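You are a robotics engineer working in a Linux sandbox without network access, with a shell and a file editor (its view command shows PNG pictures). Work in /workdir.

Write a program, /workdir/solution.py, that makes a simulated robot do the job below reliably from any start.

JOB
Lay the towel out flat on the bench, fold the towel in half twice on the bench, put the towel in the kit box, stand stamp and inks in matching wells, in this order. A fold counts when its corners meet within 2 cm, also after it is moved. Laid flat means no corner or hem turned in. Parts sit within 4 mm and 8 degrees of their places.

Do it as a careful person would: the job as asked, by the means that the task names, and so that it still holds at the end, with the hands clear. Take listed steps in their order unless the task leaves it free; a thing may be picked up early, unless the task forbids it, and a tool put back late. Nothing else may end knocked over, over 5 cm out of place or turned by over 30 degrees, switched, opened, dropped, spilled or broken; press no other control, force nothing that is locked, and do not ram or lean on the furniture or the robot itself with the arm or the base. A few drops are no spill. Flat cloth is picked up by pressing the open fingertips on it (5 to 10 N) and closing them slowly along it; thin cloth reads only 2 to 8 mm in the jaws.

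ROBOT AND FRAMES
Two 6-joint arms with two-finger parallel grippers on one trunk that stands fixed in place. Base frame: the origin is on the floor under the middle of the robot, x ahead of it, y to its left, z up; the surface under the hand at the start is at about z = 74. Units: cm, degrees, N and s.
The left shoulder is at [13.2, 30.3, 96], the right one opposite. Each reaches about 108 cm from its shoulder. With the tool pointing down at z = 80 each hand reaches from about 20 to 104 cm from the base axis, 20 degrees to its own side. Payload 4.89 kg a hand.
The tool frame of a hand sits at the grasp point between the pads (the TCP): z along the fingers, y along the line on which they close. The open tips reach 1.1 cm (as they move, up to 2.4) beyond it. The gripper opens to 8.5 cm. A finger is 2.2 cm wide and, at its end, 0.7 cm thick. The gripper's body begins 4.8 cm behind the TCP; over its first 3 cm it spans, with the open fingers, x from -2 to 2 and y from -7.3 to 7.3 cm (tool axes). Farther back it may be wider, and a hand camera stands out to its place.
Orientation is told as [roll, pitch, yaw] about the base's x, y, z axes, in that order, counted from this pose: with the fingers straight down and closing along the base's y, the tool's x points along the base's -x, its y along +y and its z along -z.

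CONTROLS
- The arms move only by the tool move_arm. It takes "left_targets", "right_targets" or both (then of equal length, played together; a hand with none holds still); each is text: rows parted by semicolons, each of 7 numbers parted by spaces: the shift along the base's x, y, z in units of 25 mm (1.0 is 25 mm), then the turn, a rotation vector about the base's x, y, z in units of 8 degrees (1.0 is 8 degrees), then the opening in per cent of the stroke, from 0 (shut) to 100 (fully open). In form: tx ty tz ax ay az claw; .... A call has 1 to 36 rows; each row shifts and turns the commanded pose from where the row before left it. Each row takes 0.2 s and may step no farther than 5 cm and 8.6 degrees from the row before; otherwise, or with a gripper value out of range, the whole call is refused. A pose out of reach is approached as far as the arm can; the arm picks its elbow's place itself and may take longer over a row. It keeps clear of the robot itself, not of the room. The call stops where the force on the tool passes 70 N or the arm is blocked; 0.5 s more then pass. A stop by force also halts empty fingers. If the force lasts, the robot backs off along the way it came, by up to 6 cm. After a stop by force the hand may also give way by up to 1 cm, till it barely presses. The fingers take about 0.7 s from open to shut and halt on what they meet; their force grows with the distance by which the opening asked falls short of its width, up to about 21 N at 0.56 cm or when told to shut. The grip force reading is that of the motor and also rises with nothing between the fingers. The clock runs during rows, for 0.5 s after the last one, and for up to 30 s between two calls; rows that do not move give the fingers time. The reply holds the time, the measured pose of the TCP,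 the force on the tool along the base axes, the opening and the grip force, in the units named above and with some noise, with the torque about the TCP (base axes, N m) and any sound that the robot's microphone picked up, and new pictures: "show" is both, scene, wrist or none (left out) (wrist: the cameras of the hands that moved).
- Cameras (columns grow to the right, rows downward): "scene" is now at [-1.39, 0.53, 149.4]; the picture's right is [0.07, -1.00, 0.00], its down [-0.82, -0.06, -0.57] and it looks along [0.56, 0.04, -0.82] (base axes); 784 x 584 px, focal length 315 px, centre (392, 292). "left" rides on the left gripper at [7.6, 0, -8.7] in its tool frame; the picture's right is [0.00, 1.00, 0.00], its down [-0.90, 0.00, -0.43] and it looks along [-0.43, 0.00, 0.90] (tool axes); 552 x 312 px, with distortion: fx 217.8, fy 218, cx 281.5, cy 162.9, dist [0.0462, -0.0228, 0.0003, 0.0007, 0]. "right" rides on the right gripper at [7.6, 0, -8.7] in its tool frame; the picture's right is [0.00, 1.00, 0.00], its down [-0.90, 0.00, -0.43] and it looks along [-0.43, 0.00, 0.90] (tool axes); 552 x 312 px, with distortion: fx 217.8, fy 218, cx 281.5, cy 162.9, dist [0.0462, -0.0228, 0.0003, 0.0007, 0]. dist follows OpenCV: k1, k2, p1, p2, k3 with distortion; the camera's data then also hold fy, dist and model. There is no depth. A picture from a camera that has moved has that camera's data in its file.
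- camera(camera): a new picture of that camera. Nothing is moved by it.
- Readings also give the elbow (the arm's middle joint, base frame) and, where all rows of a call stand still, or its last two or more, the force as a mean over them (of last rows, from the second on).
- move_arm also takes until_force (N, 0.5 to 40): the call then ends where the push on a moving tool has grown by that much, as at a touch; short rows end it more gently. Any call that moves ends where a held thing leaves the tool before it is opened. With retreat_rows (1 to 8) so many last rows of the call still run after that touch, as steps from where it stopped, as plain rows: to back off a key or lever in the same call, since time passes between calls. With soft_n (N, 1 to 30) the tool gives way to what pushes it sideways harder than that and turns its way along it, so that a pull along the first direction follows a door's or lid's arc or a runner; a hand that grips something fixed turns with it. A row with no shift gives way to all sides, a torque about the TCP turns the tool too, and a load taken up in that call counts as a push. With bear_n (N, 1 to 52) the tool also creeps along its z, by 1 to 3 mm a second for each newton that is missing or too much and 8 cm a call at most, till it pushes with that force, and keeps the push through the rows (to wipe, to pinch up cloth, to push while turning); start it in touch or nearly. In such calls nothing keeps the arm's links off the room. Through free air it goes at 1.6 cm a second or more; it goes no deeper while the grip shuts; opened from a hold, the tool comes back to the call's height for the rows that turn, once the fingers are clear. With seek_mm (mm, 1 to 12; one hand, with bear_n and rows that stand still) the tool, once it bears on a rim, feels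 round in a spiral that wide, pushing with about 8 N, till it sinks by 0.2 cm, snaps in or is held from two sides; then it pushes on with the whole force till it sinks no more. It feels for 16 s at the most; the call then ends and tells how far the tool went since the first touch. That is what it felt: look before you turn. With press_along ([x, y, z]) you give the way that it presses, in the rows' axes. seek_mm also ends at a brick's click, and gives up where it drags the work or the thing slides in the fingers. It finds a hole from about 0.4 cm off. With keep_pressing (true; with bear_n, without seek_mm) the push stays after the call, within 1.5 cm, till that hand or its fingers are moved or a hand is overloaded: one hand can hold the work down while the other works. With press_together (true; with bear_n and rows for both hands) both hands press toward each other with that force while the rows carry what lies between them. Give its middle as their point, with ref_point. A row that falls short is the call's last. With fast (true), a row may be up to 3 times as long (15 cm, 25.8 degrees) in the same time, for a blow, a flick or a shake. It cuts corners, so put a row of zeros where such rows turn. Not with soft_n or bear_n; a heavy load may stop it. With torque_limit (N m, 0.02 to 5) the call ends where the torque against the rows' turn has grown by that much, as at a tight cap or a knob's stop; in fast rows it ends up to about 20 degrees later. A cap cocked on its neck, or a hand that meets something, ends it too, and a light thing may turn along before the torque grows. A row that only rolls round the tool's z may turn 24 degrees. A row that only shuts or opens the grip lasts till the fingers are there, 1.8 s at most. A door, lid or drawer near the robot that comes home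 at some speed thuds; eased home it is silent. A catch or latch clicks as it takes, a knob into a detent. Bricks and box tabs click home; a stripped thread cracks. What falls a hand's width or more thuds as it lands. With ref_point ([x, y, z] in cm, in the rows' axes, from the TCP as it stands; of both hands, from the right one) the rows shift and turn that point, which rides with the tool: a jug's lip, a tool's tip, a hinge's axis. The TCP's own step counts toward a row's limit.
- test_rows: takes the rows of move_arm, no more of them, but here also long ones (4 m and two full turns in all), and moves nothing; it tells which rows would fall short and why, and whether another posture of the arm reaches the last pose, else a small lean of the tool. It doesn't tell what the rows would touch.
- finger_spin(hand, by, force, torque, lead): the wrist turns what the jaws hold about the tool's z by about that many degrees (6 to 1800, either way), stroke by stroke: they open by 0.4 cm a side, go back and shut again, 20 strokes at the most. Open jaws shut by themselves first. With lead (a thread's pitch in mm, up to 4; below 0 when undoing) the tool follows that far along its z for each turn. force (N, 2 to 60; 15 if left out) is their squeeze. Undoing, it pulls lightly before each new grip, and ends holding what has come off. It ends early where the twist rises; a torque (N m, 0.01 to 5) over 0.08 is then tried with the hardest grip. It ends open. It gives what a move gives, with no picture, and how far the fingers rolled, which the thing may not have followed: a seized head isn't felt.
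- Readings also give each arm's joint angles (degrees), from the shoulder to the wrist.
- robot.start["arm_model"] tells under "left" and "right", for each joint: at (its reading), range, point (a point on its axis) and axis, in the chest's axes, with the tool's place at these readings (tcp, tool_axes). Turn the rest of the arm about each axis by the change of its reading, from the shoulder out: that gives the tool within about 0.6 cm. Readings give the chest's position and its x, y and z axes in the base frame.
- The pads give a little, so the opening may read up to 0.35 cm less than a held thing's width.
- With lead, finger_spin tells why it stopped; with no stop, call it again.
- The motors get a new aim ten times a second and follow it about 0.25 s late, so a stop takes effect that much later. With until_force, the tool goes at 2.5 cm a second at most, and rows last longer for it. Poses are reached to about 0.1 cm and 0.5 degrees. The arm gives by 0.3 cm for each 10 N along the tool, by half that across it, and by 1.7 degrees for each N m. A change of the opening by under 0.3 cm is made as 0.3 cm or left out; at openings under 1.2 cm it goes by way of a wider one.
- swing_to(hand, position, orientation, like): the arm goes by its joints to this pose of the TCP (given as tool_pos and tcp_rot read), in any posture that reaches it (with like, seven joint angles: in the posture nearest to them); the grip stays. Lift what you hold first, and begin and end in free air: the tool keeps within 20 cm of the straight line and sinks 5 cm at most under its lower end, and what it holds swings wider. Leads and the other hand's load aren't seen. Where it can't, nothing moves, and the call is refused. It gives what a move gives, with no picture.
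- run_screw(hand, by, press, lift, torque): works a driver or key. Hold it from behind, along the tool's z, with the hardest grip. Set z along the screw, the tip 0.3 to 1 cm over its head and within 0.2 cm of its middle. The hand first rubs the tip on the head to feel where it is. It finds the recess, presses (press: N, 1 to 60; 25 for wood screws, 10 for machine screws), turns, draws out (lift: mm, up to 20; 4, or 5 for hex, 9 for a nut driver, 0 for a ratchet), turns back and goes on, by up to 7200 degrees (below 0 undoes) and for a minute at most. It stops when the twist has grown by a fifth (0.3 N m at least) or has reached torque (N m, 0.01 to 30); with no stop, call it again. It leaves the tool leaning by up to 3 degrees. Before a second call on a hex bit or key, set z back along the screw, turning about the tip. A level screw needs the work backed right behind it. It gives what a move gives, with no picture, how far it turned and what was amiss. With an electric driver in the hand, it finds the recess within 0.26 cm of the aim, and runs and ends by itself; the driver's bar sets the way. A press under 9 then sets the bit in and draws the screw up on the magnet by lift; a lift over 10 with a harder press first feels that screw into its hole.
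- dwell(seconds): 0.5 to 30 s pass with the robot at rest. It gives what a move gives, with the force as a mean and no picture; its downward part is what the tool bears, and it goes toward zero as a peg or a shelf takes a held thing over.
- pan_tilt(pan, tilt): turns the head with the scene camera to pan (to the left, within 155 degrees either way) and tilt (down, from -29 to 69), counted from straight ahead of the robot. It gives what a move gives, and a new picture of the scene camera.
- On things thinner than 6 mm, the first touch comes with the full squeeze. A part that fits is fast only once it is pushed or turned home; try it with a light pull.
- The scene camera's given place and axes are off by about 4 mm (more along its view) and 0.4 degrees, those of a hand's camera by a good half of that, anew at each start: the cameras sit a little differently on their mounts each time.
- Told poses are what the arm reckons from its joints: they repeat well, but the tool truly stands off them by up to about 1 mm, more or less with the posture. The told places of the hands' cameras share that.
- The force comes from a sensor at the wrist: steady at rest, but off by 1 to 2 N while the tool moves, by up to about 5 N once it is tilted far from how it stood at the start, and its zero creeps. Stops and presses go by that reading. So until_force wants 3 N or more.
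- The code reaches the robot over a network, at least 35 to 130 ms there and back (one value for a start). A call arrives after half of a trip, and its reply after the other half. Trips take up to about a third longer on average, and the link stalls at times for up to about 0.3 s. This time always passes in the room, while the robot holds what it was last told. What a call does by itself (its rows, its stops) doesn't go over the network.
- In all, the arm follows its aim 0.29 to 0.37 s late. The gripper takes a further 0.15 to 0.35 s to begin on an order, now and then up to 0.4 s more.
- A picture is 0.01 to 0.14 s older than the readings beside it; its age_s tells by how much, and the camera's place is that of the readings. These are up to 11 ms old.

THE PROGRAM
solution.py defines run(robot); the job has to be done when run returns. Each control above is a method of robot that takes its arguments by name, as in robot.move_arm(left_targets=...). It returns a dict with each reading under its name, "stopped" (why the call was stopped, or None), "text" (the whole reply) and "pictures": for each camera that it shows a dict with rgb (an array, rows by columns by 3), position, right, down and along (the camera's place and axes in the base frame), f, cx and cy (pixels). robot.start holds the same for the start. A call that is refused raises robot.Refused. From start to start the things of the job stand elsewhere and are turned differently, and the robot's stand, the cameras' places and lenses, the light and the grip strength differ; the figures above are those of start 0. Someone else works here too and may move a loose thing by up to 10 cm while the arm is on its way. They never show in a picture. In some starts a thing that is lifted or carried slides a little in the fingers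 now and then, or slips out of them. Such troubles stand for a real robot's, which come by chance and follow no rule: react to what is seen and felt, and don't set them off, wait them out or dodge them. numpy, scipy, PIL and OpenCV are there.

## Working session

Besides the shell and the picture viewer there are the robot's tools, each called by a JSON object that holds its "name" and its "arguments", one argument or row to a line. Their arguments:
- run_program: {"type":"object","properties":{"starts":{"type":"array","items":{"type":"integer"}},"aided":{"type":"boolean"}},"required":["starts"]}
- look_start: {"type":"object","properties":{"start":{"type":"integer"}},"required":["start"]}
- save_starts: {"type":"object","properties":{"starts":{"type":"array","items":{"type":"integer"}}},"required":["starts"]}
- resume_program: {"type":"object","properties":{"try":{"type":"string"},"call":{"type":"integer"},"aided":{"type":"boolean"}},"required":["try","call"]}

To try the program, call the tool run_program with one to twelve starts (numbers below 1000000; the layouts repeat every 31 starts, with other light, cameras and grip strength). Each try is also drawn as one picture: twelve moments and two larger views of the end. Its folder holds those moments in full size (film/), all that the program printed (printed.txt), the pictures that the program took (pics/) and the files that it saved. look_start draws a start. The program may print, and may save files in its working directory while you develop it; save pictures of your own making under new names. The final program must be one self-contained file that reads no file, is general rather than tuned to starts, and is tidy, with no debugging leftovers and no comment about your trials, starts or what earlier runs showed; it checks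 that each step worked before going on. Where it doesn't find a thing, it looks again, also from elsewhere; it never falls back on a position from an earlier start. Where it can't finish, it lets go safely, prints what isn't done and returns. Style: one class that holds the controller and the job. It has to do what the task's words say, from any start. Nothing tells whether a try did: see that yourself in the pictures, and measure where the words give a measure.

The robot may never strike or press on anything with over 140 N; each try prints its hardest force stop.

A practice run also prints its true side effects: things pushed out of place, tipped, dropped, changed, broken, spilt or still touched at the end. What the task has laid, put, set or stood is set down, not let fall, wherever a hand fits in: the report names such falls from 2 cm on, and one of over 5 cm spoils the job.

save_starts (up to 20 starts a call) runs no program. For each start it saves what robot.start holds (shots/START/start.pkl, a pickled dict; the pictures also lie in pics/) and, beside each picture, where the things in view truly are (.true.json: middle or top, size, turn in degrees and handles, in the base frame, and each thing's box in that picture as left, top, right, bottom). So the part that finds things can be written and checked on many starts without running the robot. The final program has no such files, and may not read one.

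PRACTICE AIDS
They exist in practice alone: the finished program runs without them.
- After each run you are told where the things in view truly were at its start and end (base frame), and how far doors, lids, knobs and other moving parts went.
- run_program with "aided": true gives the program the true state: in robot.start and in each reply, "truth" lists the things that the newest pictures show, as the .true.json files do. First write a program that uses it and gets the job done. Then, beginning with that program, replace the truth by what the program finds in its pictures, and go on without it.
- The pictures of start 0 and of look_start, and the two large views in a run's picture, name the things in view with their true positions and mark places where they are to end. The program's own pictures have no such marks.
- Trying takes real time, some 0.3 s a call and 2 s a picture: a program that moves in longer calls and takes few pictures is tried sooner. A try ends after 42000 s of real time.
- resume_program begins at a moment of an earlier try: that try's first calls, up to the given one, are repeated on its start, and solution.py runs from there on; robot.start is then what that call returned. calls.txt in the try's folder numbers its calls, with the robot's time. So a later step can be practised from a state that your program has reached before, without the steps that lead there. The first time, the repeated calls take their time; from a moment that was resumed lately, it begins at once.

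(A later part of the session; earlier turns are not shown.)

```bash
cd /workdir && cat src/60_fold.py
```

```text
    # ------------------------------------------------------------------ folding and boxing
    # Both hands pinch up the ends of a crease and lift it, so that the two halves hang side by
    # side.  Drawn along as they come down, the hems trail out evenly and lie on each other.

    def checked(self, shape, long, tolerance):
        """The outline of the folded towel, which has to be a clean rectangle of this length."""
        if min(max(self.misfit(shape, *size)) for size in permutations((long, PAD_SHORT))) > tolerance:
            raise RuntimeError("the towel's corners don't meet")
        return shape

    def crease_of(self, shape, heading, layers):
        """The line to lift an outline by, across the side that runs most nearly along a heading."""
        corners = self.box_round(shape).corners
        sides = np.roll(corners, -1, axis=0) - corners
        sides = (sides - np.roll(sides, 2, axis=0)) / 2
        heading += self.wrap(self.heading(max(sides, key=np.linalg.norm)) - heading, 90)
        length, width = ((sides @ self.toward(heading + turn)).max() for turn in (0, 90))
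        return self.crease_at(corners.mean(axis=0), heading, length, width, layers)

    def crease_at(self, centre, heading, length, width, layers):
        """The line to lift a towel by: its middle line, or its closed side once it has four layers.

        Of the depth that the towel will have behind that line, a drop hangs from the fingertips.
        """
        ahead, depth = (length / 2 - CREASE_BITES[4], length) if layers == 4 else (0.0, length / 2)
        return SimpleNamespace(middle=centre + ahead * self.toward(heading), heading=heading,
                               layers=layers, sense=int(layers == 4), width=width, depth=depth,
                               span=width - 2 * GRIP_INSETS[layers], drop=depth - CREASE_BITES[layers])

    def crease_after(self, plan):
        """The next line to lift the towel by, once it is halved as planned."""
        crease, turn = plan.crease, 90 if plan.crease.layers == 1 else -90 * plan.sense
        return self.crease_at(self.middle_on(crease, plan.berth), plan.berth.heading + turn,
                              crease.width, crease.depth, 2 * crease.layers)

    def middle_on(self, crease, berth):
        return berth.end + (crease.depth / 2 - crease.drop) * self.toward(berth.heading)

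    def fold_lengthwise(self, shape):
        """Fold the flat towel into a long strip.  Gives the crease for the second fold."""
        missing = self.box_round(shape).missing
        plan = self.lift_and_lay(self.crease_of(shape, self.site.angle, 1), self.pinch_ridge)
        self.find_box()
        self.mark_obstacles()
        shape = self.checked(self.find_towel(), TOWEL_LONG, ROUGH_TOLERANCE)
        crease = self.crease_of(shape, self.crease_after(plan).heading, 2)
        self.press_strip(crease)
        shape = self.checked(self.scan_strip(shape, crease), TOWEL_LONG, STRIP_TOLERANCE)
        # The fuller of the two upper corners is the one to go underneath: it is less apt to turn in.
        return self.changed(self.crease_of(shape, crease.heading, 2), sense=np.sign(missing @ [1, -1, 1, -1]))

    def scan_strip(self, shape, crease):
        """The strip's outline, seen anew from straight above both of its ends."""
        way = self.toward(crease.heading % 180)
        self.travel({hand: self.overhead(hand, crease.middle + SIDE[hand] * PAD_LONG * way,
                                         self.heading(-SIDE[hand] * way)) for hand in HANDS}, opening=STROKE)
        return self.silhouette([*map(self.picture, HANDS), *shape.pictures], shape.centre, 35, 0.1) or shape

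    def press_strip(self, crease):
        """Dab along the strip's folded side, so that it stays sharp."""
        way = self.toward(crease.heading % 180)
        middle = crease.middle + (crease.width / 2 - DAB_INSET) * self.toward(crease.heading - 90)
        for along in DABS:
            self.dab({hand: middle + (along + SIDE[hand] * 11.6) * way for hand in HANDS}, way, 0.08)
        self.lift(HANDS, 5)

    def dab(self, spots, way, height):
        """Press the cloth down to a height with the open fingertips, round a spot for each hand."""
        stands = self.cheapest({hand: list(self.dabbing_stands(hand, spot, way, height))
                                for hand, spot in spots.items()}, WIDE_OPENING)
        if stands is None:
            return
        if any(abs(stand.pose - self.pose(hand)).max() > 7.5 for hand, stand in stands.items()):
            self.travel({hand: self.raised(stand.pose, 2.6) for hand, stand in stands.items()}, opening=WIDE_OPENING)
        self.play({hand: [self.shifted(self.pose(hand), z=stand.pose[2] + 2.6),
                          *(self.raised(stand.pose, by) for by in (2.6, 0.6, 0, 0))]
                   for hand, stand in stands.items()}, [1, 2, 1, 1, 2])

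    def dabbing_stands(self, hand, point, way, height):
        """The poses in which both open fingertips bear on the cloth round a point."""
        for pose in self.stances(hand, point, way, 0.0, WIDE_OPENING):
            sloping, _, upright = abs(self.turn_of(pose).as_matrix()[2])
            pose[2] += FINGERTIP_HALVES[0] * sloping - self.shortening(WIDE_OPENING) * upright + height
            yield SimpleNamespace(pose=pose, cost=np.hypot(*pose[4:6]) + abs(pose - self.pose(hand))[3:].sum() / 2)

    def fold_across(self, crease):
        """Fold the strip in half.  Gives the crease to carry it by."""
        plan = self.lift_and_lay(crease, self.pinch_ruck)
        shape = self.checked(self.find_towel(36), PAD_LONG, PAD_TOLERANCE)
        return self.crease_of(shape, self.crease_after(plan).heading, 4)

    def box_towel(self, crease):
        """Lift the folded towel by its last crease into the bay, and see that it lies inside."""
        self.find_box()
        self.lift_and_lay(crease, self.pinch_crease)
        self.find_box()
        shape = self.checked(self.find_towel(36), PAD_LONG, PAD_TOLERANCE)
        if self.depth_in_bay(shape.outline).min() < -1.0:
            raise RuntimeError("the towel hangs over the wall of the box")

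    def lift_and_lay(self, crease, grasp):
        """Take the towel by a crease and lay it on the handiest berth.  Gives the plan followed."""
        plan = self.plan_lift(crease)
        self.pick_up(plan, grasp)
        self.fly(plan)
        self.release_ridge(5.0 if crease.layers == 2 else 1.8)
        return plan

    def berths_for(self, crease):
        """Places to lay a crease, the handiest first."""
        if crease.layers == 4:
            return self.berths_in_bay()
        berths = [*self.berths_at_brink(crease), *self.berths_by_box(crease), *self.berths_on_bench(crease)]
        return sorted(berths, key=lambda berth: berth.trouble)[:15]

    def berths_in_bay(self):
        """The ways into the bay: over a wall, or else straight down."""
        return [SimpleNamespace(end=self.box.bay + BAY_REACH * way, heading=self.heading(way),
                                floor=TRAY_Z, profile=OVER_WALL[skip:], trouble=6.0 * skip + self.drift(way))
                for skip in (0, 1) for way in (-self.box.across, self.box.across)]

    def drift(self, way):
        """What speaks against drawing cloth over the box's wall this way: the box follows a little."""
        return max((self.box.centre - self.box_home) @ way, 0) ** 2

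    def berths_at_brink(self, crease):
        """Berths onto which the towel is drawn over the near edge of the bench."""
        out, brink = self.bench.edges[2]
        if -brink < BRINK_ROOM:
            return []
        ends = (brink - crease.drop - 3.0) * out + np.outer(np.arange(-60, 60), self.leftward(out))
        return self.rated(crease, ends, self.heading(-out), OVER_BRINK, crease.drop - 1)

    def berths_by_box(self, crease):
        """Berths onto which the strip is drawn out of the bay, over a wall."""
        for way, half in zip((self.box.along, self.box.across), BAY_HALVES * (crease.layers == 2)):
            if half:
                ends = self.box.bay + np.outer([half + crease.drop + 4.0], way)
                yield from self.rated(crease, ends, self.heading(way), OVER_WALL, crease.drop - 2, 1 + self.drift(way))

    def berths_on_bench(self, crease):
        """Berths with no edge before them, where the lowest layer is apt to end a little short."""
        ends = self.bench.grid.points[::3, ::3, :2].reshape(-1, 2)
        ends = ends[(np.linalg.norm(ends - crease.middle, axis=1) < 45) & (self.elbow_room(ends) > 0)]
        for turn in range(-180, 180, 15):
            trouble = 3.0 * crease.layers + (self.wrap(turn, 180) / (90 * crease.layers)) ** 2
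            yield from self.rated(crease, ends, crease.heading + turn, WITH_SWING, crease.drop + 12, trouble)

    def rated(self, crease, ends, heading, profile, run, trouble=0.0):
        """The berth at the best of these ends, by its room over a run and its reach; if there is one."""
        way, along = self.toward(heading), self.toward(heading + 90)
        bite = crease.depth - crease.drop
        patch = (PATCH * [run + bite, crease.width] + [(bite - run) / 2, 0]) @ [way, along]
        again = self.middle_on(crease, SimpleNamespace(end=ends, heading=heading))
        margins = [self.elbow_room(ends[:, None] + patch).min(axis=1) - 2.5]
        for hand, arm in self.arms.items():
            own = ends + SIDE[hand] * along[1] * crease.span / 2 * along - arm.base[:2]
            spans = np.linalg.norm([own, own - (crease.drop + profile[0][1]) * way], axis=2)
            margins += [*0.6 * (100 - spans), *0.6 * (spans - NEAREST_HOLD),
                        0.5 * (92 - np.linalg.norm(again - arm.base[:2], axis=1))]
        trouble += (np.exp(-0.6 * np.array(margins)).sum(axis=0)
                    + np.linalg.norm(ends - run * way - crease.middle, axis=1) / 300)
        best = trouble.argmin()
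        if margins[0][best] > -2:
            yield SimpleNamespace(end=ends[best], heading=heading, floor=BENCH_Z, profile=profile,
                                  trouble=trouble[best])

    @staticmethod
    def strain(hold):
        return sum(grip.cost for grip in hold.values())

    def holds_on(self, crease):
        """The ways for both hands to stand on the ends of a crease, the most upright first."""
        line, holds = np.array([*crease.middle, BENCH_Z + 1.0, crease.heading, 0.0]), []
        for side in (1, -1):
            ways = [[list(self.leanings(hand, SimpleNamespace(offset=side * SIDE[hand] * crease.span / 2,
                                                              turn=turn, pose=None), line))
                     for turn in (-90, 90)] for hand in HANDS]
            holds += [self.cheapest(dict(zip(HANDS, options)), RIDGE_OPENING) for options in product(*ways)]
        return sorted(filter(None, holds), key=self.strain)

    def leanings(self, hand, grip, line):
        """The ways to hold one end of a line (x, y, z, heading, wished tilt) after the grip's last pose.

        The fingers lean along the line, nearly as they pinched it, and tilt round it.
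        """
        way = self.toward(line[3])
        along = self.leftward(way)
        if grip.pose is None:
            before = []
            options = [dict(lean=lean, pinched=lean, tilt=0, cost=(lean / 20) ** 2) for lean in range(-35, 36, 7)]
        else:
            before = [grip.pose]
            options = [dict(lean=grip.pinched + bend, tilt=tilt,
                            cost=(bend / 12) ** 2 + ((tilt - line[4]) / (45 - abs(line[4]) / 2)) ** 2 + ((tilt - grip.tilt) / 70) ** 2)
                       for bend, tilt in product((0, -9, 9, -18, 18), grip.tilt + np.arange(-30, 31, 10))]
        for option in options:
            upright = self.at(line[:2] + grip.offset * along, line[2], line[3] + grip.turn, option["lean"] * along)
            tilting = self.turn_of(self.at(line, 0.0, 0.0, -option["tilt"] * way))
            pose = self.unwound(hand, self.pose_of(upright[:3], tilting * self.turn_of(upright)))
            if self.manageable(hand, pose, *before):
                yield self.changed(grip, pose=pose, **option)

    def flight(self, crease, berth, turn):
        """The lines by which a crease rises, turns by this much on its way, and lands on a berth."""
        way, heading = self.toward(berth.heading), crease.heading + turn
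        sense = np.sign(way @ self.toward(heading))
        landing = [[*berth.end - (back * crease.drop + more_back) * way,
                    berth.floor + up * crease.drop + more_up, heading, sense * tilt]
                   for back, more_back, up, more_up, tilt in berth.profile]
        count = int(max(abs(turn) / 22, self.gap(crease.middle, landing[0]) / 14)) + 1
        lines = np.linspace([*crease.middle, 0.0, crease.heading, 0.0], landing[0], 4 * count + 1)
        under = lines[:, :2] + np.multiply.outer(np.linspace(-0.5, 0.5, 7) * crease.span, self.toward(lines[:, 3] + 90).T)
        lines[:, 2] = ndimage.maximum_filter1d(self.ground(under, 3.5).max(axis=0), 7) + crease.drop + 2
        return np.vstack([lines[::4], landing])

    def plan_lift(self, crease):
        plan = self.easiest_lift(crease, 60.0, crease.layers < 4)
        if plan is None:
            raise RuntimeError("the two hands can't carry the towel from where it lies")
        return plan

    def easiest_lift(self, crease, budget, look_ahead):
        """The way to lift and lay a crease that is easiest, counting the lift to follow; or None."""
        best, firsts = None, self.holds_on(crease)
        for berth in self.berths_for(crease):
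            for plan in self.flights(crease, berth, firsts, budget):
                if look_ahead and plan.cost < budget:
                    sequel = self.easiest_lift(self.crease_after(plan), min(budget - plan.cost, 25.0), False)
                    plan.cost += sequel.cost if sequel else 25.0
                if plan.cost < budget:
                    best, budget = plan, 0.9 * plan.cost - 0.3
        return best

    def flights(self, crease, berth, firsts, budget):
        """The series of holds that take a crease to a berth.

        Their sense is 1 if the half that lies ahead of the crease comes to lie underneath, else -1.
        """
        turns = {sense: self.wrap(berth.heading - crease.heading + 90 * (1 - sense)) for sense in (1, -1)}
        for (sense, turn), first in product(turns.items(), firsts):
            holds, lines = [first], self.flight(crease, berth, turn)
            cost = berth.trouble + 2 * self.strain(first) + (turn / 120) ** 2 + 4.0 * (sense == -crease.sense)
            cost += 2.0 * (lines[:, 2].max() > TRAY_Z + STAMP_HEIGHT + crease.drop)
            while cost < budget and len(holds) <= len(lines) and abs(turn) < 150:
                holds.append(self.cheapest({hand: list(self.leanings(hand, grip, lines[len(holds) - 1]))
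                                            for hand, grip in holds[-1].items()}, 1.0))
                cost += self.strain(holds[-1]) / 3 if holds[-1] else np.inf
            if cost < budget and len(holds) > len(lines):
                yield SimpleNamespace(cost=cost, holds=holds, crease=crease, berth=berth, sense=sense)

    def pick_up(self, plan, grasp):
        stands = {hand: grip.pose for hand, grip in plan.holds[0].items()}
        self.travel({hand: self.aside(hand, stand) for hand, stand in stands.items()}, opening=RIDGE_OPENING)
        self.go({hand: [self.shifted(stand, z=BENCH_Z + 7)] for hand, stand in stands.items()})
        grasp(stands, self.toward(plan.crease.heading))

    def fly(self, plan):
        """Lift the crease that the hands have pinched, and lay it on its berth."""
        height = max(BENCH_Z + 6, *(self.pose(hand)[2] + 1 for hand in HANDS))
        self.go({hand: [self.shifted(grip.pose, z=height)] for hand, grip in plan.holds[0].items()}, step=1.0)
        if min(map(self.width, HANDS)) < FIRM:
            raise RuntimeError("a hand has not got hold of the towel")
        paths = {hand: np.array([hold[hand].pose for hold in plan.holds]) for hand in HANDS}
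        stretch = TAUTNESS / 2 * (paths["left"] - paths["right"]) * [1, 1, 0, 0, 0, 0]
        paths = {hand: path + SIDE[hand] * stretch for hand, path in paths.items()}
        count = len(plan.berth.profile)
        self.carry({hand: path[1:-count] for hand, path in paths.items()}, step=2.0, ease=6)
        self.towel_near = self.middle_on(plan.crease, plan.berth)
        land = self.swing_down if plan.berth.profile is WITH_SWING else self.draw_down
        land({hand: path[-count:] for hand, path in paths.items()})

    def swing_down(self, paths):
        """Swing the hems back as they come down: landing upright, the lowest would turn under."""
        swings = {hand: [high + (low - high) * [ahead, ahead, down, ahead, ahead, ahead] for ahead, down in SWING]
                  for hand, (high, low, *_) in paths.items()}
        self.carry({hand: [paths[hand][0], swing[0]] for hand, swing in swings.items()}, step=1.6, ease=5)
        self.play({hand: self.pose(hand) + swing[1:] - swing[0] for hand, swing in swings.items()},
                  [1] * (len(SWING) - 1), fast=True)
        self.draw_down({hand: path[2:] for hand, path in paths.items()})

    def draw_down(self, paths):
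        self.carry(paths, step=1.6, ease=3)

    def aside(self, hand, pose):
        """A pose above this one, and well away from the other hand."""
        return self.at(pose[:2] + 12 * self.unit(self.parked(hand)[:2] - self.parked(OTHER[hand])[:2]),
                       BENCH_Z + 13, pose[3], pose[4:6] / 2)

    def pinch_ridge(self, poses, _):
        self.gather(poses, RIDGE_OPENING, 0.0)

    def gather(self, poses, opening, rest):
        """Press the open fingertips on the cloth and push it up between them."""
        self.go({hand: [self.shifted(pose, z=BENCH_Z + 2.5)] for hand, pose in poses.items()}, opening=opening)
        self.settle(poses)
        self.stroke(dict.fromkeys(poses, np.zeros(2)), rest, RIDGE_FORCE, (4, 9, 3))

    def pinch_crease(self, poses, way):
        """Pin all four layers down with one finger, and sweep the crease up to it with the other."""
        opening = CREASE_BITES[4] + 1.0
        roll = self.roll_over(PAD_THICKNESS, opening)
        poses = {hand: pose + [*opening / 2 * way, 0, 0, *-roll * way] for hand, pose in poses.items()}
        self.go({hand: [self.shifted(pose, z=BENCH_Z + 3)] for hand, pose in poses.items()}, opening=opening)
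        self.settle(poses)
        self.stroke(dict.fromkeys(poses, way), 0.0, RIDGE_FORCE, (4, 9, 3), PAD_THICKNESS)

    def pinch_ruck(self, poses, way):
        """Gather both layers of a halved towel into a tall loop, and shut the jaws on its foot.

        Jaws that shut on the very crest would wedge the inner layer back.  One hand holds the
        crest up at the folded side, where the layers are joined, while the other one gathers.
        """
        holder, gatherer = ({hand: poses[hand]}
                            for hand in sorted(HANDS, key=lambda hand: poses[hand][:2] @ self.leftward(way)))
        self.gather(holder, 4.2, 0.0)
        self.to_height(holder, 4.0)
        self.gather(gatherer, WIDE_OPENING, 3.5)
        self.to_height(gatherer, 3.2)
        self.gather(gatherer, 7.0, 2.0)
        self.stroke(dict.fromkeys(gatherer, 0 * way), 0.0, 4, (2, 5, 3))
        self.set_jaws(holder, 3.2)
        self.to_height(holder, 0.4)
        self.set_jaws(holder, 0.0)

    def to_height(self, poses, height):
        """Raise or lower hands that touch the cloth; the robot stops whenever that leaves them."""
        paths = {hand: [self.shifted(pose, z=BENCH_Z + height)] for hand, pose in poses.items()}
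        if not any(self.move(paths, step=1.0) for _ in range(3)):
            raise RuntimeError("a hand is caught in the towel")

    def release_ridge(self, opening):
        """Open both hands, draw them back along the fingers, and part them."""
        self.set_jaws(HANDS, 1.8)
        poses = {hand: self.pose(hand) for hand in HANDS}
        self.move({hand: [pose - [*7.0 * self.fingers_of(pose), 0, 0, 0], self.aside(hand, pose)]
                   for hand, pose in poses.items()}, step=2.0, opening=opening)
```

```bash
cd /workdir && cat src/50_towel_hold.py
```

```text
    # ------------------------------------------------------------------ handling cloth

    def plan_grips(self, tips, bite=BITES[0], held=None):
        """The best way to pinch a tip with each of these hands, beside those `held`; or None."""
        options = {hand: list(self.grips_on(hand, tip, bite)) for hand, tip in tips.items()}
        options.update({hand: [grip] for hand, grip in (held or {}).items()})
        return self.cheapest(options, bite + 0.8)

    def grips_on(self, hand, tip, bite):
        """The ways to pinch a tip that leave the wrist free to turn it as far as planned.

        One finger stands on the cloth and the other sweeps the tip toward it.
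        """
        now, hem = self.pose(hand)[3], tip.hem
        for swing in (0, 15, -15, 30, -30, 42, -42):
            out = self.toward(self.heading(tip.out) + swing)
            across, turns, slant = self.leftward(out), np.zeros(2), 0.0
            if hem:
                slant = np.clip(np.degrees(np.arcsin(SIDE[hand] * out @ hem.left)), 0, 60)
                turns += hem.turn + self.wrap(self.heading(hem.out) - self.heading(out))
                turns[1] += hem.way * SIDE[hand] * slant
            inset = 2.2 * np.sin(np.radians(swing)) * min(abs(swing) / 45, 1)
            middle = tip.point + inset * across - (bite - 0.8) / 2 * out
            for pose in self.stances(hand, middle, out, 2.0, bite + 0.8):
                twist = abs(self.posture(hand, pose).twist + turns).max()
                if twist < WRIST_RANGE:
                    cost = (abs(swing) / 30 + (np.hypot(*pose[4:6]) / 30) ** 2 + twist / 600
                            + abs(pose[3] - now) / 900)
                    yield SimpleNamespace(pose=pose, out=out, bite=bite, cost=cost, tip=tip, slant=slant,
                                          hung_yaw=pose[3] + turns[0], last_yaw=pose[3] + turns[1])

    def was_laid(self, tip):
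        return any(self.gap(tip.point, place) < 6.5 for place in self.laid)

    def stances(self, hand, middle, out, roll, opening, ways=(1,)):
        """The poses that set both fingertips on the bench round a point, one further `out`.

        They lean across the jaws, away from the arm's base (way 1) or toward it (way -1).
        """
        feet = middle + np.outer((-1, 0, 1), (opening / 2 + 0.4) * out)
        if self.footing(feet) < 1.7:
            return
        outward = self.leftward(out)
        outward *= np.sign(outward @ (middle - self.arms[hand].base[:2]))
        for yaw, way in product(self.heading(out) + np.array([-90, 90]), ways):
            lean, across = 0 if way > 0 else 7, way * outward
            while lean < MAX_LEAN:
                heel = min(lean / 12, 1.0) * across
                pose = self.at(middle + heel, BENCH_Z, yaw, lean * across - roll * out)
                easy = self.comfortable(hand, self.shifted(pose, z=BENCH_Z + 2))
                if easy and self.headroom(pose, opening) > 0.5:
                    yield self.unwound(hand, pose)
                lean += 7 if easy or way < 0 or not lean else 2

    def close_up(self, grips):
        """For each hand, a closer look at the tip that it is about to pinch."""
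        poses = {hand: self.viewpoint(hand, grip.tip.point - grip.tip.out, 22, [grip.pose[3]])
                 for hand, grip in grips.items()}
        self.travel(poses, over=BENCH_Z + 8, opening=STROKE)
        return {hand: self.same_tip(self.silhouette([self.picture(hand)], grip.tip.point, 13, 0.07),
                                    grip.tip) for hand, grip in grips.items()}

    def same_tip(self, shape, tip, within=4.0):
        """A tip seen before, moved to where a closer view shows it."""
        tips = [other for other in (self.tips_of(shape) if shape else [])
                if self.gap(other.point, tip.point) < within and other.out @ tip.out > 0.2]
        if not tips:
            raise RuntimeError("the towel is not where it was")
        same = min(tips, key=lambda other: other.blunt + self.gap(other.point, tip.point) / 3)
        return self.changed(tip, point=same.point, out=tip.out if same.out @ tip.out > 0.85 else same.out)

    def pinch(self, grips, thickness=0.0):
        """Press the open fingertips on the cloth and shut them, the inner one staying in place."""
        self.touch_down({hand: grip.pose for hand, grip in grips.items()},
                        {hand: grip.bite + 0.8 for hand, grip in grips.items()})
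        force, rows = (10, 10) if thickness else (8, 7)
        self.stroke({hand: grip.out for hand, grip in grips.items()}, 0.0, force, (4, rows, 3),
                    thickness)
        self.lift(grips, 1.5, step=1.0)

    def touch_down(self, poses, openings):
        """Bring the hands over these poses and lower each until its fingertips rest there."""
        self.opening.update(openings)
        self.travel({hand: self.shifted(pose, z=BENCH_Z + 2.8) for hand, pose in poses.items()},
                    over=BENCH_Z + 9)
        self.settle(poses)

    def settle(self, poses):
        for hand, pose in poses.items():
            self.move({hand: [self.shifted(pose, z=BENCH_Z - 1.2)]}, step=0.4, ease=1, until_force=3.5)

    def stroke(self, ways, opening, force, timing, thickness=0.0):
        """Bear on the cloth and move the jaws, one finger staying put and one going its way.

        `timing` counts the rows before, during and after the jaws' motion.
        """
        before, during, after = timing
        rows = {}
        for hand, way in ways.items():
            widths = np.linspace(self.opening[hand], opening, during + 1)
            widths = np.pad(widths, (before, after), "edge")
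            shifts = widths / 2 - 0.005 * (-1) ** np.arange(len(widths))
            sinking = self.shortening(np.maximum(widths, widths[0]))
            changes = np.column_stack([np.outer(shifts, way), -sinking, 0 * widths,
                                       -np.outer(self.roll_over(thickness, widths), way)])
            rows[hand] = self.rows_along(hand, self.pose(hand) + changes - changes[0])
            rows[hand][:, 6] = 100 * widths[1:] / STROKE
            self.opening[hand] = opening
        if self.send(rows, bear_n=force)["stopped"] and during > 3:
            self.opening.update({hand: self.width(hand) for hand in ways})
            self.stroke(ways, opening, force, (before, during - 2, after), thickness)

    @staticmethod
    def roll_over(step, opening):
        """The roll that sets the outer fingertip lower than the inner one by this step."""
        return np.minimum(np.degrees(step / (opening + 0.7)), 16 * abs(step))

    @staticmethod
    def shortening(opening):
        """How far the fingertips draw back as the jaws open."""
        return 1.3 * (np.maximum(opening, 0) / STROKE) ** 2.5

    def lift(self, hands, by, **options):
        return self.move({hand: [self.raised(self.pose(hand), by)] for hand in hands}, **options)

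    def holding(self):
        return [hand for hand in HANDS if self.opening[hand] == 0 and self.width(hand) > 0.06]

    def carry(self, paths, **options):
        """A move with cloth in the hands, which must still be there afterwards."""
        self.go(paths, **options)
        if set(paths) - set(self.holding()):
            raise RuntimeError("the towel slipped from a hand")

    def laying_pose(self, hand, point, z, yaw, out):
        """A pose for setting an edge down with the fingers sloping along the cloth."""
        other, now = OTHER[hand], self.posture(hand, self.pose(hand)).twist
        beside = self.shifted(self.risen(other, z), point - self.pose(hand)[:2], z)
        for slope in (35, 28, 20, 10, 0):
            pose = self.leaned(hand, self.at(point, z, yaw, -slope * out))
            twist = now + self.wrap(self.posture(hand, pose).twist - now)
            excess = twist - np.clip(twist, -WRIST_RANGE, WRIST_RANGE)
            pose[3] -= excess
            if (abs(excess) < 12 and not self.posture(hand, pose).cramped
                    and not self.overhang(hand, self.shifted(pose, 2.5 * out))
                    and self.room_between({hand: pose, other: beside}) > ARM_GAP
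                    and min(self.headroom(self.shifted(pose, by), 1.6) for by in (0, 2 * out)) > 0.7):
                break
        return pose

    def release(self, outs, draw=3.5):
        """Open the hands and draw them out from under the cloth."""
        self.set_jaws(outs, 1.6)
        poses = {hand: self.pose(hand) for hand in outs}
        self.move({hand: [self.shifted(pose, (draw - 1) * outs[hand], pose[2] + 0.5),
                          self.shifted(pose, draw * outs[hand], pose[2] + 3),
                          self.at(pose[:2] + draw * outs[hand], BENCH_Z + 8, pose[3])]
                   for hand, pose in poses.items()}, step=2.5)
        self.shake_off(outs)

    def release_corners(self, hem, ahead):
        """Let go of two laid corners; one whose tip is doubled under is left standing."""
        outs = {hand: self.toward(self.pose(hand)[3] + 90) for hand in HANDS}
        outs = {hand: hem.way * np.sign(out @ ahead) * out for hand, out in outs.items()}
        self.laid = [self.pose(hand)[:2] + 1.3 * outs[hand] for hand in HANDS]
        tucked = [hand for hand in HANDS if self.width(hand) > DOUBLED and hem.way == hem.side]
        if tucked:
            self.move({hand: [self.at(self.pose(hand)[:2] + 0.7 * outs[hand], BENCH_Z + 0.5,
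                                      self.pose(hand)[3])] for hand in tucked})
        self.release({hand: out * (hand not in tucked) for hand, out in outs.items()})

    def shake_off(self, hands):
        """Open wide before rising, so that no cloth stays draped on a finger."""
        self.set_jaws(hands, STROKE)
        self.lift(hands, 5)

    def put_down(self):
        """Lower whatever cloth is held onto the bench and take the hands away."""
        poses = {hand: self.pose(hand) for hand in self.holding()}
        if any(pose[2] > BENCH_Z + (20 if self.elbow_room(pose[:2]) > 22 else 5) for pose in poses.values()):
            self.heap(max(poses, key=self.width))
        elif poses:
            self.move({hand: [self.shifted(pose, z=BENCH_Z + 3)] for hand, pose in poses.items()}, step=3.0)
        self.set_jaws(HANDS, 3.0)
        self.move({hand: [self.risen(hand, BENCH_Z + 8)] for hand in HANDS})
        self.shake_off(HANDS)

    def heap(self, hand):
        """Carry the towel in one hand to the nearest free part of the bench, and lower it there."""
        pose, points = self.risen(hand, BENCH_Z + 52), self.bench.grid.points[..., :2]
        cost = np.linalg.norm(points - pose[:2], axis=2)
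        cost += 9 * np.maximum(16 - np.minimum(self.bench.clear, self.bench.inside), 0)
        for arm in (self.arms["left"], self.arms[hand]):
            cost += 9 * np.maximum(abs(np.linalg.norm(points - arm.base[:2], axis=2) - 65) - 25, 0)
        self.towel_near = points.reshape(-1, 2)[cost.argmin()]
        path = [pose, *(self.at(self.towel_near, z, pose[3]) for z in (pose[2], BENCH_Z + 4))]
        self.set_jaws([OTHER[hand]], STROKE)
        self.make_way(hand, path)
        self.move({hand: path}, step=3.0, ease=6)

    # ------------------------------------------------------------------ laying the towel flat

    def lay_flat(self):
        """Work on the towel until its outline is the whole rectangle, and give that outline.

        What is folded on top is scooped outward; what is tucked under comes on top when the
        towel is turned over.
        """
        areas, tolerance = [], 0.95
        for _ in range(30):
            try:
                shape = self.find_towel()
                if self.lies_open(shape):
                    shape, flat = self.smooth_out(shape, tolerance)
                    if flat:
                        return shape
                    tolerance = min(tolerance + 0.05, 1.3)
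                areas.append(shape.area)
                stuck = len(areas) > 4 and max(areas[-4:]) < 1.03 * max(areas[:-4])
                pairs = [] if stuck and shape.area < 0.9 * TOWEL_AREA else self.likely_pairs(shape)
                if (pairs and pairs[0].doubt < 3 and not self.best_pair(pairs[:1])
                        and any(self.tug(shape, tip) for tip in pairs[0].ends)):
                    continue
                grips = self.best_pair(pairs)
                if grips:
                    self.spread(grips)
                else:
                    areas = []
                    self.draw_out(shape)
            except RuntimeError:
                self.put_down()
        raise RuntimeError("the towel would not lie flat")

    def lies_open(self, shape):
        sides, corners = self.misfit(shape, TOWEL_SHORT, TOWEL_LONG)
        return sides < 3.6 and corners < 4.2

    def draw_out(self, shape):
        """Take the likeliest corner in the left hand and trail the towel out from it."""
        def cost(grip):
            return (grip.tip.angle / 30 + 0.3 * grip.cost + 2 * self.misses_at(grip.tip)
                    - self.gap(grip.tip.point, shape.centre) / 8)

        grips = [grip for tip in self.tips_of(shape) if self.clearance(tip.point) > 1.5
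                 for grip in self.grips_on("left", tip, BITES[0])]
        if grips:
            self.take({"left": min(grips, key=cost)}, (3.4, 4.2, 5.4))
            self.trail()
        else:
            self.fetch(shape)

    def fetch(self, shape):
        """Take the towel by its middle and set it down where its corners can be got at."""
        grips = [SimpleNamespace(hand=hand, pose=pose, out=out, bite=6.0)
                 for hand in HANDS for out in self.toward(np.arange(0, 180, 30)).T
                 for pose in self.stances(hand, shape.centre, out, 0.0, 6.8)]
        grip = min(grips, key=lambda grip: np.hypot(*grip.pose[4:6]) + abs(grip.pose[3]) / 30, default=None)
        if grip is None:
            raise RuntimeError("the towel is out of reach")
        self.make_way(grip.hand, [grip.pose, self.raised(grip.pose, 45)])
        self.pinch({grip.hand: grip})
        self.lift([grip.hand], 45, step=3.0)
        self.put_down()

    def misses_at(self, tip):
        return sum(self.gap(tip.point, point) < 3 for point in self.misses)

    def take(self, grips, bites=BITES):
        """Look closely and pinch, again where a hand gets no firm hold.  Gives the grips made."""
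        held = {}
        for bite in bites:
            self.misses += [grip.tip.point for hand, grip in grips.items() if hand not in held]
            tips = self.close_up({hand: grip for hand, grip in grips.items() if hand not in held})
            grips = self.plan_grips(tips, bite, held) or self.plan_grips(
                {hand: self.changed(tip, point=tip.point - tip.out) for hand, tip in tips.items()}, bite, held)
            if grips is None:
                self.misses += 3 * [tip.point for tip in tips.values()]
                break
            self.pinch({hand: grips[hand] for hand in tips})
            held = {hand: grip for hand, grip in grips.items() if self.width(hand) > FIRM}
            if len(held) == len(grips):
                self.misses = []
                return grips
            self.release({hand: grip.out for hand, grip in grips.items() if hand not in held})
        raise RuntimeError("a corner could not be pinched")

    def trail(self):
        """Let the towel hang from the left hand, then lay it in a line toward the right one."""
        def merit(line):
            spans = {hand: np.linalg.norm(line - arm.base[:2], axis=1)
                     for hand, arm in self.arms.items()}
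            room = np.minimum(self.clearance(line), self.on_bench(line) + 1) - TRAIL_WIDTHS
            return 0.25 * self.gap(line[0], line[-1]) + min(
                2, room.min(), 90 - spans["left"][0], 95 - spans["left"][-1], 95 - spans["right"][-1])

        heads = [self.on_site(ahead, left) for ahead in (-9, -4, 1, 6) for left in (-29, -25, -21)]
        ways = [length * self.toward(self.site.angle + turn)
                for turn in (90, 80, 100, 70, 110, 60, 50) for length in (57, 52, 46)]
        tail, *_, head = max((np.linspace(head + way, head, len(TRAIL_WIDTHS))
                              for way in ways for head in heads), key=merit)
        start = self.pose("left")
        yaw = start[3] + np.clip(self.wrap(self.heading(head - tail) + 90 - start[3], 180), -60, 60)
        yaw = np.clip(yaw, -130, 110)
        high = BENCH_Z + TOWEL_DIAGONAL + 8
        rise = [self.shifted(start, z=high), self.at(tail, high, yaw), self.at(tail, high - 8, yaw)]
        self.make_way("left", rise + [self.at(head, BENCH_Z + 1.5, yaw)])
        self.carry({"left": rise}, step=4.0, ease=6)
        self.carry({"left": [self.at(head, BENCH_Z + 1.5, yaw)]}, step=3.0, ease=5)
        self.release({"left": self.unit(head - tail)})
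        self.towel_near, self.laid = self.site.centre, [head]

    def plan_pair(self, tips, way):
        """Grips on the two ends of what may be a hem, to lay it near or far; or None."""
        left = self.unit(tips["left"].point - tips["right"].point)
        ahead = -self.leftward(left)
        side = FAR if (tips["left"].out + tips["right"].out) @ ahead > 0 else NEAR
        hem = SimpleNamespace(left=left, out=side * ahead, side=side, way=way,
                              turn=self.wrap(self.heading(self.site.left) - self.heading(left)))
        return self.plan_grips({hand: self.changed(tip, hem=hem) for hand, tip in tips.items()})

    def doubt(self, shape, first, second):
        """How unlikely two tips are to be the ends of a long hem or, less useful, of a diagonal."""
        span, share = self.gap(first.point, second.point), shape.area / TOWEL_AREA
        beside = (shape.outline - first.point) @ self.leftward(self.unit(second.point - first.point))
        as_hem = (max(TOWEL_LONG - 4 - span, 3 * (span - TOWEL_LONG - 0.5), 0) / 4
                  + max(min(beside.max(), -beside.min()) - 3, 0) / (16 if share > 0.5 else 6)
                  + 1.6 * (0.7 - self.runs_with_weave(shape, first.point, second.point))
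                  + 2 * (share < 0.33))
        as_diagonal = 1.7 + 2 * (share > 0.5) + max(TOWEL_DIAGONAL - 7 - span, 0) / 4
        return min(as_hem, as_diagonal) + sum(0.8 * tip.blunt + 0.2 * self.misses_at(tip)
                                              for tip in (first, second))

    def likely_pairs(self, shape):
        """Pairs of tips to spread the towel by, the most promising first; rather not those just laid."""
        pairs, wide_open = [], shape.area > 0.65 * TOWEL_AREA
        for ends in combinations([tip for tip in self.tips_of(shape) if tip.angle < 147], 2):
            first, second = (tip.point for tip in ends)
            if (self.gap(first, second) > TOWEL_SHORT + 3
                    or wide_open and abs((first - second) @ self.site.left) > TOWEL_SHORT - 2):
                nearness = (shape.centre - (first + second) / 2) @ self.site.ahead
                doubt = self.doubt(shape, *ends) + wide_open * nearness / 20
                pairs.append(SimpleNamespace(ends=ends, doubt=doubt + 1.5 * all(map(self.was_laid, ends))))
        return sorted(pairs, key=lambda pair: pair.doubt)

    def best_pair(self, pairs):
        """Grips on the most promising pair of tips that the hands can take; or None."""
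        best, least = None, 4.5
        for pair in pairs:
            for left, right in permutations(pair.ends):
                if pair.doubt > least or self.unit(left.point - right.point) @ self.site.left < -0.2:
                    continue
                grips = self.plan_pair({"left": left, "right": right}, NEAR)
                if grips:
                    cost = pair.doubt + 0.1 * sum(grip.cost for grip in grips.values())
                    if cost < least:
                        best, least = grips, cost
        return best

    def tug(self, shape, tip):
        """Draw a tip toward the site if no hand has room or reach for it.  True if that was done."""
        reach = min(self.gap(tip.point, arm.base) for arm in self.arms.values())
        if (self.elbow_room(tip.point + tip.out) > 3 and reach < 95) or self.misses_at(tip) > 1:
            return False
        self.misses.append(tip.point)
        way = self.unit(self.site.centre - tip.point)
        for depth, share, hand in product((13, 9), (0.0, 0.5, 1.0), HANDS):
            track = tip.point + depth * self.unit((1 - share) * way - share * tip.out) + np.outer((0, 6), way)
            if (cv2.pointPolygonTest(np.float32(shape.outline), tuple(track[0]), True) > 3
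                    and self.elbow_room(track).min() > 3 and self.shove({hand: track})):
                return True
        return False

    def tauten(self, most, shares):
        """Draw the hands apart until the cloth pulls.  Gives the span at which it is just taut."""
        across = (self.pose("left") - self.pose("right"))[:2]
        extra = most * self.unit(across) - across
        self.move({hand: [self.shifted(self.pose(hand), SIDE[hand] * share * extra)]
                   for hand, share in shares.items()},
                  step=0.4 * max(shares.values()) ** 1.5, ease=1, until_force=3)
        return self.gap(*map(self.pose, HANDS)) - 1.2

    def spread(self, grips):
        """Hang the towel from two corners, pull it taut, and lay it on the site."""
        grips = self.take(grips)
        hem, starts = grips["left"].tip.hem, {hand: self.pose(hand) for hand in HANDS}
        span = self.gap(*starts.values()) - 1.5
        aside, paths = min(span - TOWEL_LONG + 5, 0) / 2, {}
        for hand, grip in grips.items():
            hung = self.at(self.on_site(0, aside + SIDE[hand] * span / 2), BENCH_Z, grip.hung_yaw)
            paths[hand] = self.arc(starts[hand], hung, ((0.2, 20), (1, TOWEL_SHORT + 4)))
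        self.carry(paths, step=3.5, ease=6)
        span = self.tauten(TOWEL_DIAGONAL, {"left": 1.0, "right": 0.0})
        if self.holding() == ["left"] or (span < TOWEL_SHORT and len(self.holding()) == 2):
            self.set_jaws(["right"], STROKE)
            self.trail()
            return
        berth = self.berth(grips, span)
        self.fling(grips, span, berth)
        for hand, grip in grips.items():
            places = berth.middle + SIDE[hand] * np.outer(np.arange(span / 2, 12, -0.5), berth.left)
            out = -self.toward(self.heading(berth.ahead) - SIDE[hand] * grip.slant)
            place = next((place for place in places if self.elbow_room(place + 3 * out) > 2.6), places[-1])
            last = self.laying_pose(hand, place, BENCH_Z + 1.0, grip.last_yaw + berth.turn, out)
            paths[hand] = self.arc(self.pose(hand), last, ((0.89, 3.0), (1, 1.0)))
        self.carry(paths, step=2.5, ease=3)
        self.release_corners(hem, berth.ahead)
        self.towel_near = self.site.centre
        if span < TOWEL_LONG and hem.side == FAR:
            self.iron([SimpleNamespace(point=place, size=1.0, out=self.unit(SIDE[hand] * berth.left - berth.ahead))
                       for hand, place in zip(HANDS, self.laid)])

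    def berth(self, grips, span):
        """Where to lay the line between the hands: a hem on the site, a diagonal where it has room."""
        def placed(drop, turn=0, ahead=0, left=0):
            angle = self.site.angle + turn
            return SimpleNamespace(middle=self.on_site(ahead, left) + (PAD_SHORT - drop) * self.toward(angle),
                                   ahead=self.toward(angle), left=self.toward(angle + 90), turn=turn, drop=drop)

        def trouble(berth):
            margins = []
            for hand, grip in grips.items():
                tips = berth.middle + [SIDE[hand] * (span / 2 + 2.5) * berth.left,
                                       SIDE[hand] * 9 * berth.left + berth.drop * berth.ahead]
                twist = self.posture(hand, self.at(tips[0], BENCH_Z, 0.0)).twist + grip.last_yaw + berth.turn
                margins += [*self.elbow_room(tips) - 4, (WRIST_RANGE - abs(twist)) / 2,
                            *0.6 * (102 - np.linalg.norm(tips - self.arms[hand].base[:2], axis=1))]
            return np.exp(-0.6 * np.array(margins)).sum() + abs(berth.turn) / 60

        if span < TOWEL_LONG:
            return placed(TOWEL_SHORT - 2.2)
        return min((placed(TOWEL_AREA / TOWEL_DIAGONAL, *change)
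                    for change in product(range(-28, 15, 7), range(-6, 10, 3), range(-6, 10, 3))), key=trouble)

    def fling(self, grips, span, berth):
        """Swing the hanging towel out and back down, so that its free hem lands trailing."""
        reach = min(berth.drop + 6.5, self.bench.depth - 8 - berth.middle @ self.bench.back)
        paths = {}
        for hand, grip in grips.items():
            place = berth.middle + reach * berth.ahead + SIDE[hand] * (span - 0.6) / 2 * berth.left
            farthest = self.allowed(hand, self.at(place, BENCH_Z + berth.drop + 4.3, grip.hung_yaw + berth.turn))
            paths[hand] = [self.raised(self.shifted(farthest, ahead * berth.ahead), up) for ahead, up in FLING]
        self.carry({hand: path[:1] for hand, path in paths.items()}, step=3.0, ease=5)
        self.play({hand: self.pose(hand) + path[1:] - path[0] for hand, path in paths.items()},
                  [1] * (len(FLING) - 1), fast=True)
```

```bash
cd /workdir && cat dev/x.py dev/gaps.py dev/b.py dev/r.py dev/v.sh dev/ed.py; python3 dev/bx.py '1[0-2]?'
```

```text
AGAIN=400
@guarded
def run(j):
    j.survey(); log('>> @site',j.site.centre,j.site.angle)
    try:
        while j.state['time']<AGAIN:
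            j.phase=''; shape=j.lay_flat(); log('>> FLAT',j.n,'%d'%j.state['time'])
            try: folds(j,shape)
            except RuntimeError as e:
                log('>> ERR',j.n,str(e)[:100]); j.phase=''; j.put_down()
    except Late: log('>> ERR late')
    for name in('stamp',*INKS):
        n=j.n
        try: j.seat(name); j.done.append(name); r='ok'
        except RuntimeError as e: r=str(e)[:80]
        t=[v for k,v in j.truth.items() if name in k][0]; b=j.truth['kit box']; d=np.subtract(t['centre'],b['centre'])[:2]; u=j.toward(b['yaw']+90)
        log('>> PART',name,n,j.n,'%d'%j.state['time'],r,'off %.2f %.2f'%(d@u-dict(stamp=11,red=5.2,yellow=-.2,green=-5.5,blue=-10.9)[name],d@j.leftward(u)+10.87),t['centre'][2],t['tilt'],round(j.wrap(t['yaw']-b['yaw'],90)))
class Late(Exception): pass
def _limited(self,*a):
    if self.state['time']>(800 if self.phase else 620): raise Late()
around('find_towel',_limited)
Dev.limit=1100

Dev.phase=''; ROUGH_TOLERANCE=STRIP_TOLERANCE=PAD_TOLERANCE=9; Dev.inner=None
F_=lambda v:' '.join('%4.1f'%x for x in v)
def C_(j): return np.array(j.truth['towel']['own_corners'])
def K_(j,tag):
    if 'towel' not in j.truth: return
    k=C_(j); p=j.plan; c=p.crease
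    if j.phase=='f1':
        w=j.toward(p.berth.heading); A=np.array([[*w,0],[*j.leftward(w),0],[0,0,1]]); D=(k[::-1]-k)[j.inner]; s=str(r1(D@A.T)).replace(' ',''); D=D[None]
    else:
        k=k[j.order]; D=k[:,None]-k[None]; m=(j.pose('left')+j.pose('right'))/2
        if tag=='hang': u=j.unit((j.pose('left')-m)[:2]); q=np.c_[m[2]-k[:,2],abs((k[:,:2]-m[:2])@u)+8.6]
        else:
            o,w=(c.middle,j.toward(c.heading)) if tag in('pin','start') else (p.berth.end,j.toward(p.berth.heading)); q=abs((k[:,:2]-o)@np.c_[w,j.leftward(w)])+[0,8.6]
        d=q-q.mean(0); d=q-q[1:3].mean(0); s='len %s out %s at %s'%(F_(d[:,0]),F_(d[:,1]),F_(q[1:3].mean(0)))+(' z '+F_(k[:,2]-74.1) if tag!='hang' else '')
    log('>> K',j.phase+'.'+tag,j.n,s,'| %.1f/%.1f'%(np.linalg.norm(D[...,:2],axis=2).max(),np.linalg.norm(D,axis=2).max()),'| top',round(j.truth['towel']['top_z']-74,1),'w',*[j.width(h) for h in HANDS])
def around(name,pre=None,post=None):
    f=getattr(Dev,name)
    def wrapper(self,*a,**k):
        if pre: pre(self,*a)
        r=f(self,*a,**k)
        if post: post(self,r,*a)
        return r
    setattr(Dev,name,wrapper)
I_=lambda v:str(np.round(v).astype(int).tolist()).replace(' ','')
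def _pick(j,p,grasp):
    c=p.crease; j.phase={1:'f1',2:'f2',4:'bx'}[c.layers]; j.plan=p; j.leg=0; H=p.holds
    log('>> PLAN '+{5:'brink',4:'wall',3:'swing'}[len(p.berth.profile)]+' %s>%s c%.1f sense %d/%d span %.1f drop %.1f'%(r1([*c.middle,c.heading]),I_([*p.berth.end,p.berth.heading]),p.cost,p.sense,c.sense,c.span,c.drop),*[I_([H[0][h].turn,H[0][h].lean,H[-1][h].lean,H[-1][h].tilt]) for h in HANDS])
    if 'towel' in j.truth:
        j.picture('scene'); under=(C_(j)[:,:2]-c.middle)@j.toward(c.heading)*p.sense>0
        if c.layers==1: j.inner=under
        if c.layers==2: j.order=[int(np.argmax((j.inner==i)&(under==b))) for i,b in((0,1),(1,1),(1,0),(0,0))]; K_(j,'start')
around('pick_up',_pick,lambda j,*a:j.phase!='f1' and K_(j,'pin'))
def _post(j,*a):
    if j.phase in('f2','bx') and j.leg==0: K_(j,'hang')
    j.leg=1
around('carry',None,_post)
def _seen(j,s,*a):
    K_(j,'see'); b=j.box_round(s); j.keep('shape%03d'%j.n,dict(tag=j.phase,outline=s.outline,cut=s.cut,truth=j.truth.get('towel'),end=j.plan.berth.end,heading=j.plan.berth.heading))
    if b: log('>> V',j.phase,j.n,'sides',F_(b.sides),'miss',F_(b.missing),'stray %.1f'%b.stray,'area %.0f'%s.area,'cut',s.cut.sum(),*(['depth %.1f'%j.depth_in_bay(s.outline).min()] if j.phase=='bx' else []))
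around('checked',_seen)
def folds(j,shape):
    j.call('pan_tilt',pan=j.heading(j.site.centre+j.box.centre),tilt=48.)
    j.box_towel(j.fold_across(j.fold_lengthwise(shape))); log('>> BOXED',j.n,round(j.state['time']))
_log=log
def log(*a):
    _log(*a)
    if str(a[0])[:4] in('>> K','>> V','>> P'): print(' '.join(map(str,a))[3:])
around('stroke',None,lambda j,*a:[j.picture(h) for h in HANDS])
@resumed
def run(j):
    j.limit=5000; j.order=[2,1,0,3]; s=j.silhouette([j.picture('left')],np.array([55.,1]),55,.15)
    j.box_towel(j.crease_of(s,90,4))
OPS='j.box_towel(j.fold_across(strip()))'
_log=log
def log(*a):
    _log(*a)
    if str(a[0])[:4] in('>> K','>> V','>> P'): print(' '.join(map(str,a))[3:])
@resumed
def run(j):
    j.limit=5000; T0=time.time(); j.picture('scene'); j.towel_near=np.array(j.truth['towel']['centre'][:2])
    if j.box_home is None: j.box_home=j.box.centre
    def strip():
        shape=j.find_towel(); j.inner=np.isin(range(4),INNER[j.key]); c=j.crease_of(shape,j.heading(shape.centre-C_(j)[:,:2].mean(0))+90,2)
        j.press_strip(c); return j.crease_of(j.scan_strip(shape,c),c.heading,2)
    exec(OPS,dict(globals(),**locals()))
INNER={'080_start25:110': [0, 1], '080_start13:276': [2, 3], '080_start11:119': [0, 1], '080_start5:112': [0, 1]}
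#!/bin/bash
cd /workdir; echo "$1" > dev/v.py; dev/build.sh dev/harness.py dev/gaps.py dev/saved.py dev/r.py dev/v.py; date +%T
def sub(f,a,b):
    f='/workdir/src/'+f if '/' not in f else f
    s=open(f).read(); assert s.count(a)==1,(f,a,s.count(a)); open(f,'w').write(s.replace(a,b))
def method(f,name,new):
    import re
    f='/workdir/src/'+f; s=open(f).read()
    m=re.search(r'(    @staticmethod\n)?    def '+name+r'\(.*?\n(?=\n    (def |@|# ---)|\n*\Z)',s,re.S); assert m,name
    rest=s[m.end():]
    open(f,'w').write(s[:m.start()]+(new.strip('\n')+'\n'+rest if new else rest[1:]))
104_start62  dlen [ 1.3 -0.2 -0.   0. ] dout [-0.3  0.5  0.5  0. ] 4.3/4.4 > 3.0/3.4 top 2.6 w 0.65 0.72 > 0.3 0.3
104_start67  dlen [ 1.   0.4  0.6  0. ] dout [ 0.1  1.1  0.1  0. ] 2.3/2.8 > 2.6/3.2 top 2.8 w 0.49 0.38 > 0.49 0.38
104_start70  dlen [ 2.1  0.3  1.   0. ] dout [-1.2 -0.3  0.9  0. ] 7.3/7.4 > 5.2/5.5 top 2.9 w 0.43 0.65 > 0.43 0.31
104_start71  dlen [-0.3  2.8  1.   0. ] dout [ 2.   1.4  2.4  0. ] 4.4/4.4 > 19.0/19.0 top 2.8 w 0.65 1.08 > 0.43 0.32
104_start71  dlen [-1.9 -0.5  3.5  0. ] dout [-0.1 -6.8 -5.4  0. ] 3.1/3.3 > 10.0/10.0 top 2.5 w 0.72 0.43 > 0.25 0.36
104_start79  dlen [-0.6  1.4  1.   0. ] dout [ 0.2  3.3  1.7  0. ] 4.2/4.3 > 15.6/15.6 top 2.6 w 0.53 0.24 > 0.53 0.24
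104_start87  dlen [ 1.   0.2  0.2  0. ] dout [-1.2 -0.2 -0.2  0. ] 1.9/1.9 > 1.0/1.7 top 2.0 w 0.82 0.43 > 0.7 0.39
104_start88  dlen [ 1.6  1.1  1.7  0. ] dout [-1.  -0.5 -1.9  0. ] 1.8/1.9 > 2.3/2.3 top 2.6 w 0.68 1.21 > 0.41 1.21
104_start91  dlen [ 4.2  7.2 -1.2  0. ] dout [ 5.7  0.3  9.1  0. ] 5.7/5.7 > 14.2/14.2 top 2.6 w 0.6 0.65 > 0.31 0.24
105_start25  dlen [ 0.3  0.3  0.3  0. ] dout [ 0.1  0.4 -0.   0. ] 2.5/2.5 > 2.6/2.7 top 2.3 w 0.8 0.45 > 0.35 0.45
125_start25  dlen [ 1.6  0.9  1.   0. ] dout [-1.9 -1.1 -0.5  0. ] 1.0/1.1 > 2.1/2.2 top 2.3 w 0.73 0.35 > 0.28 0.35
```

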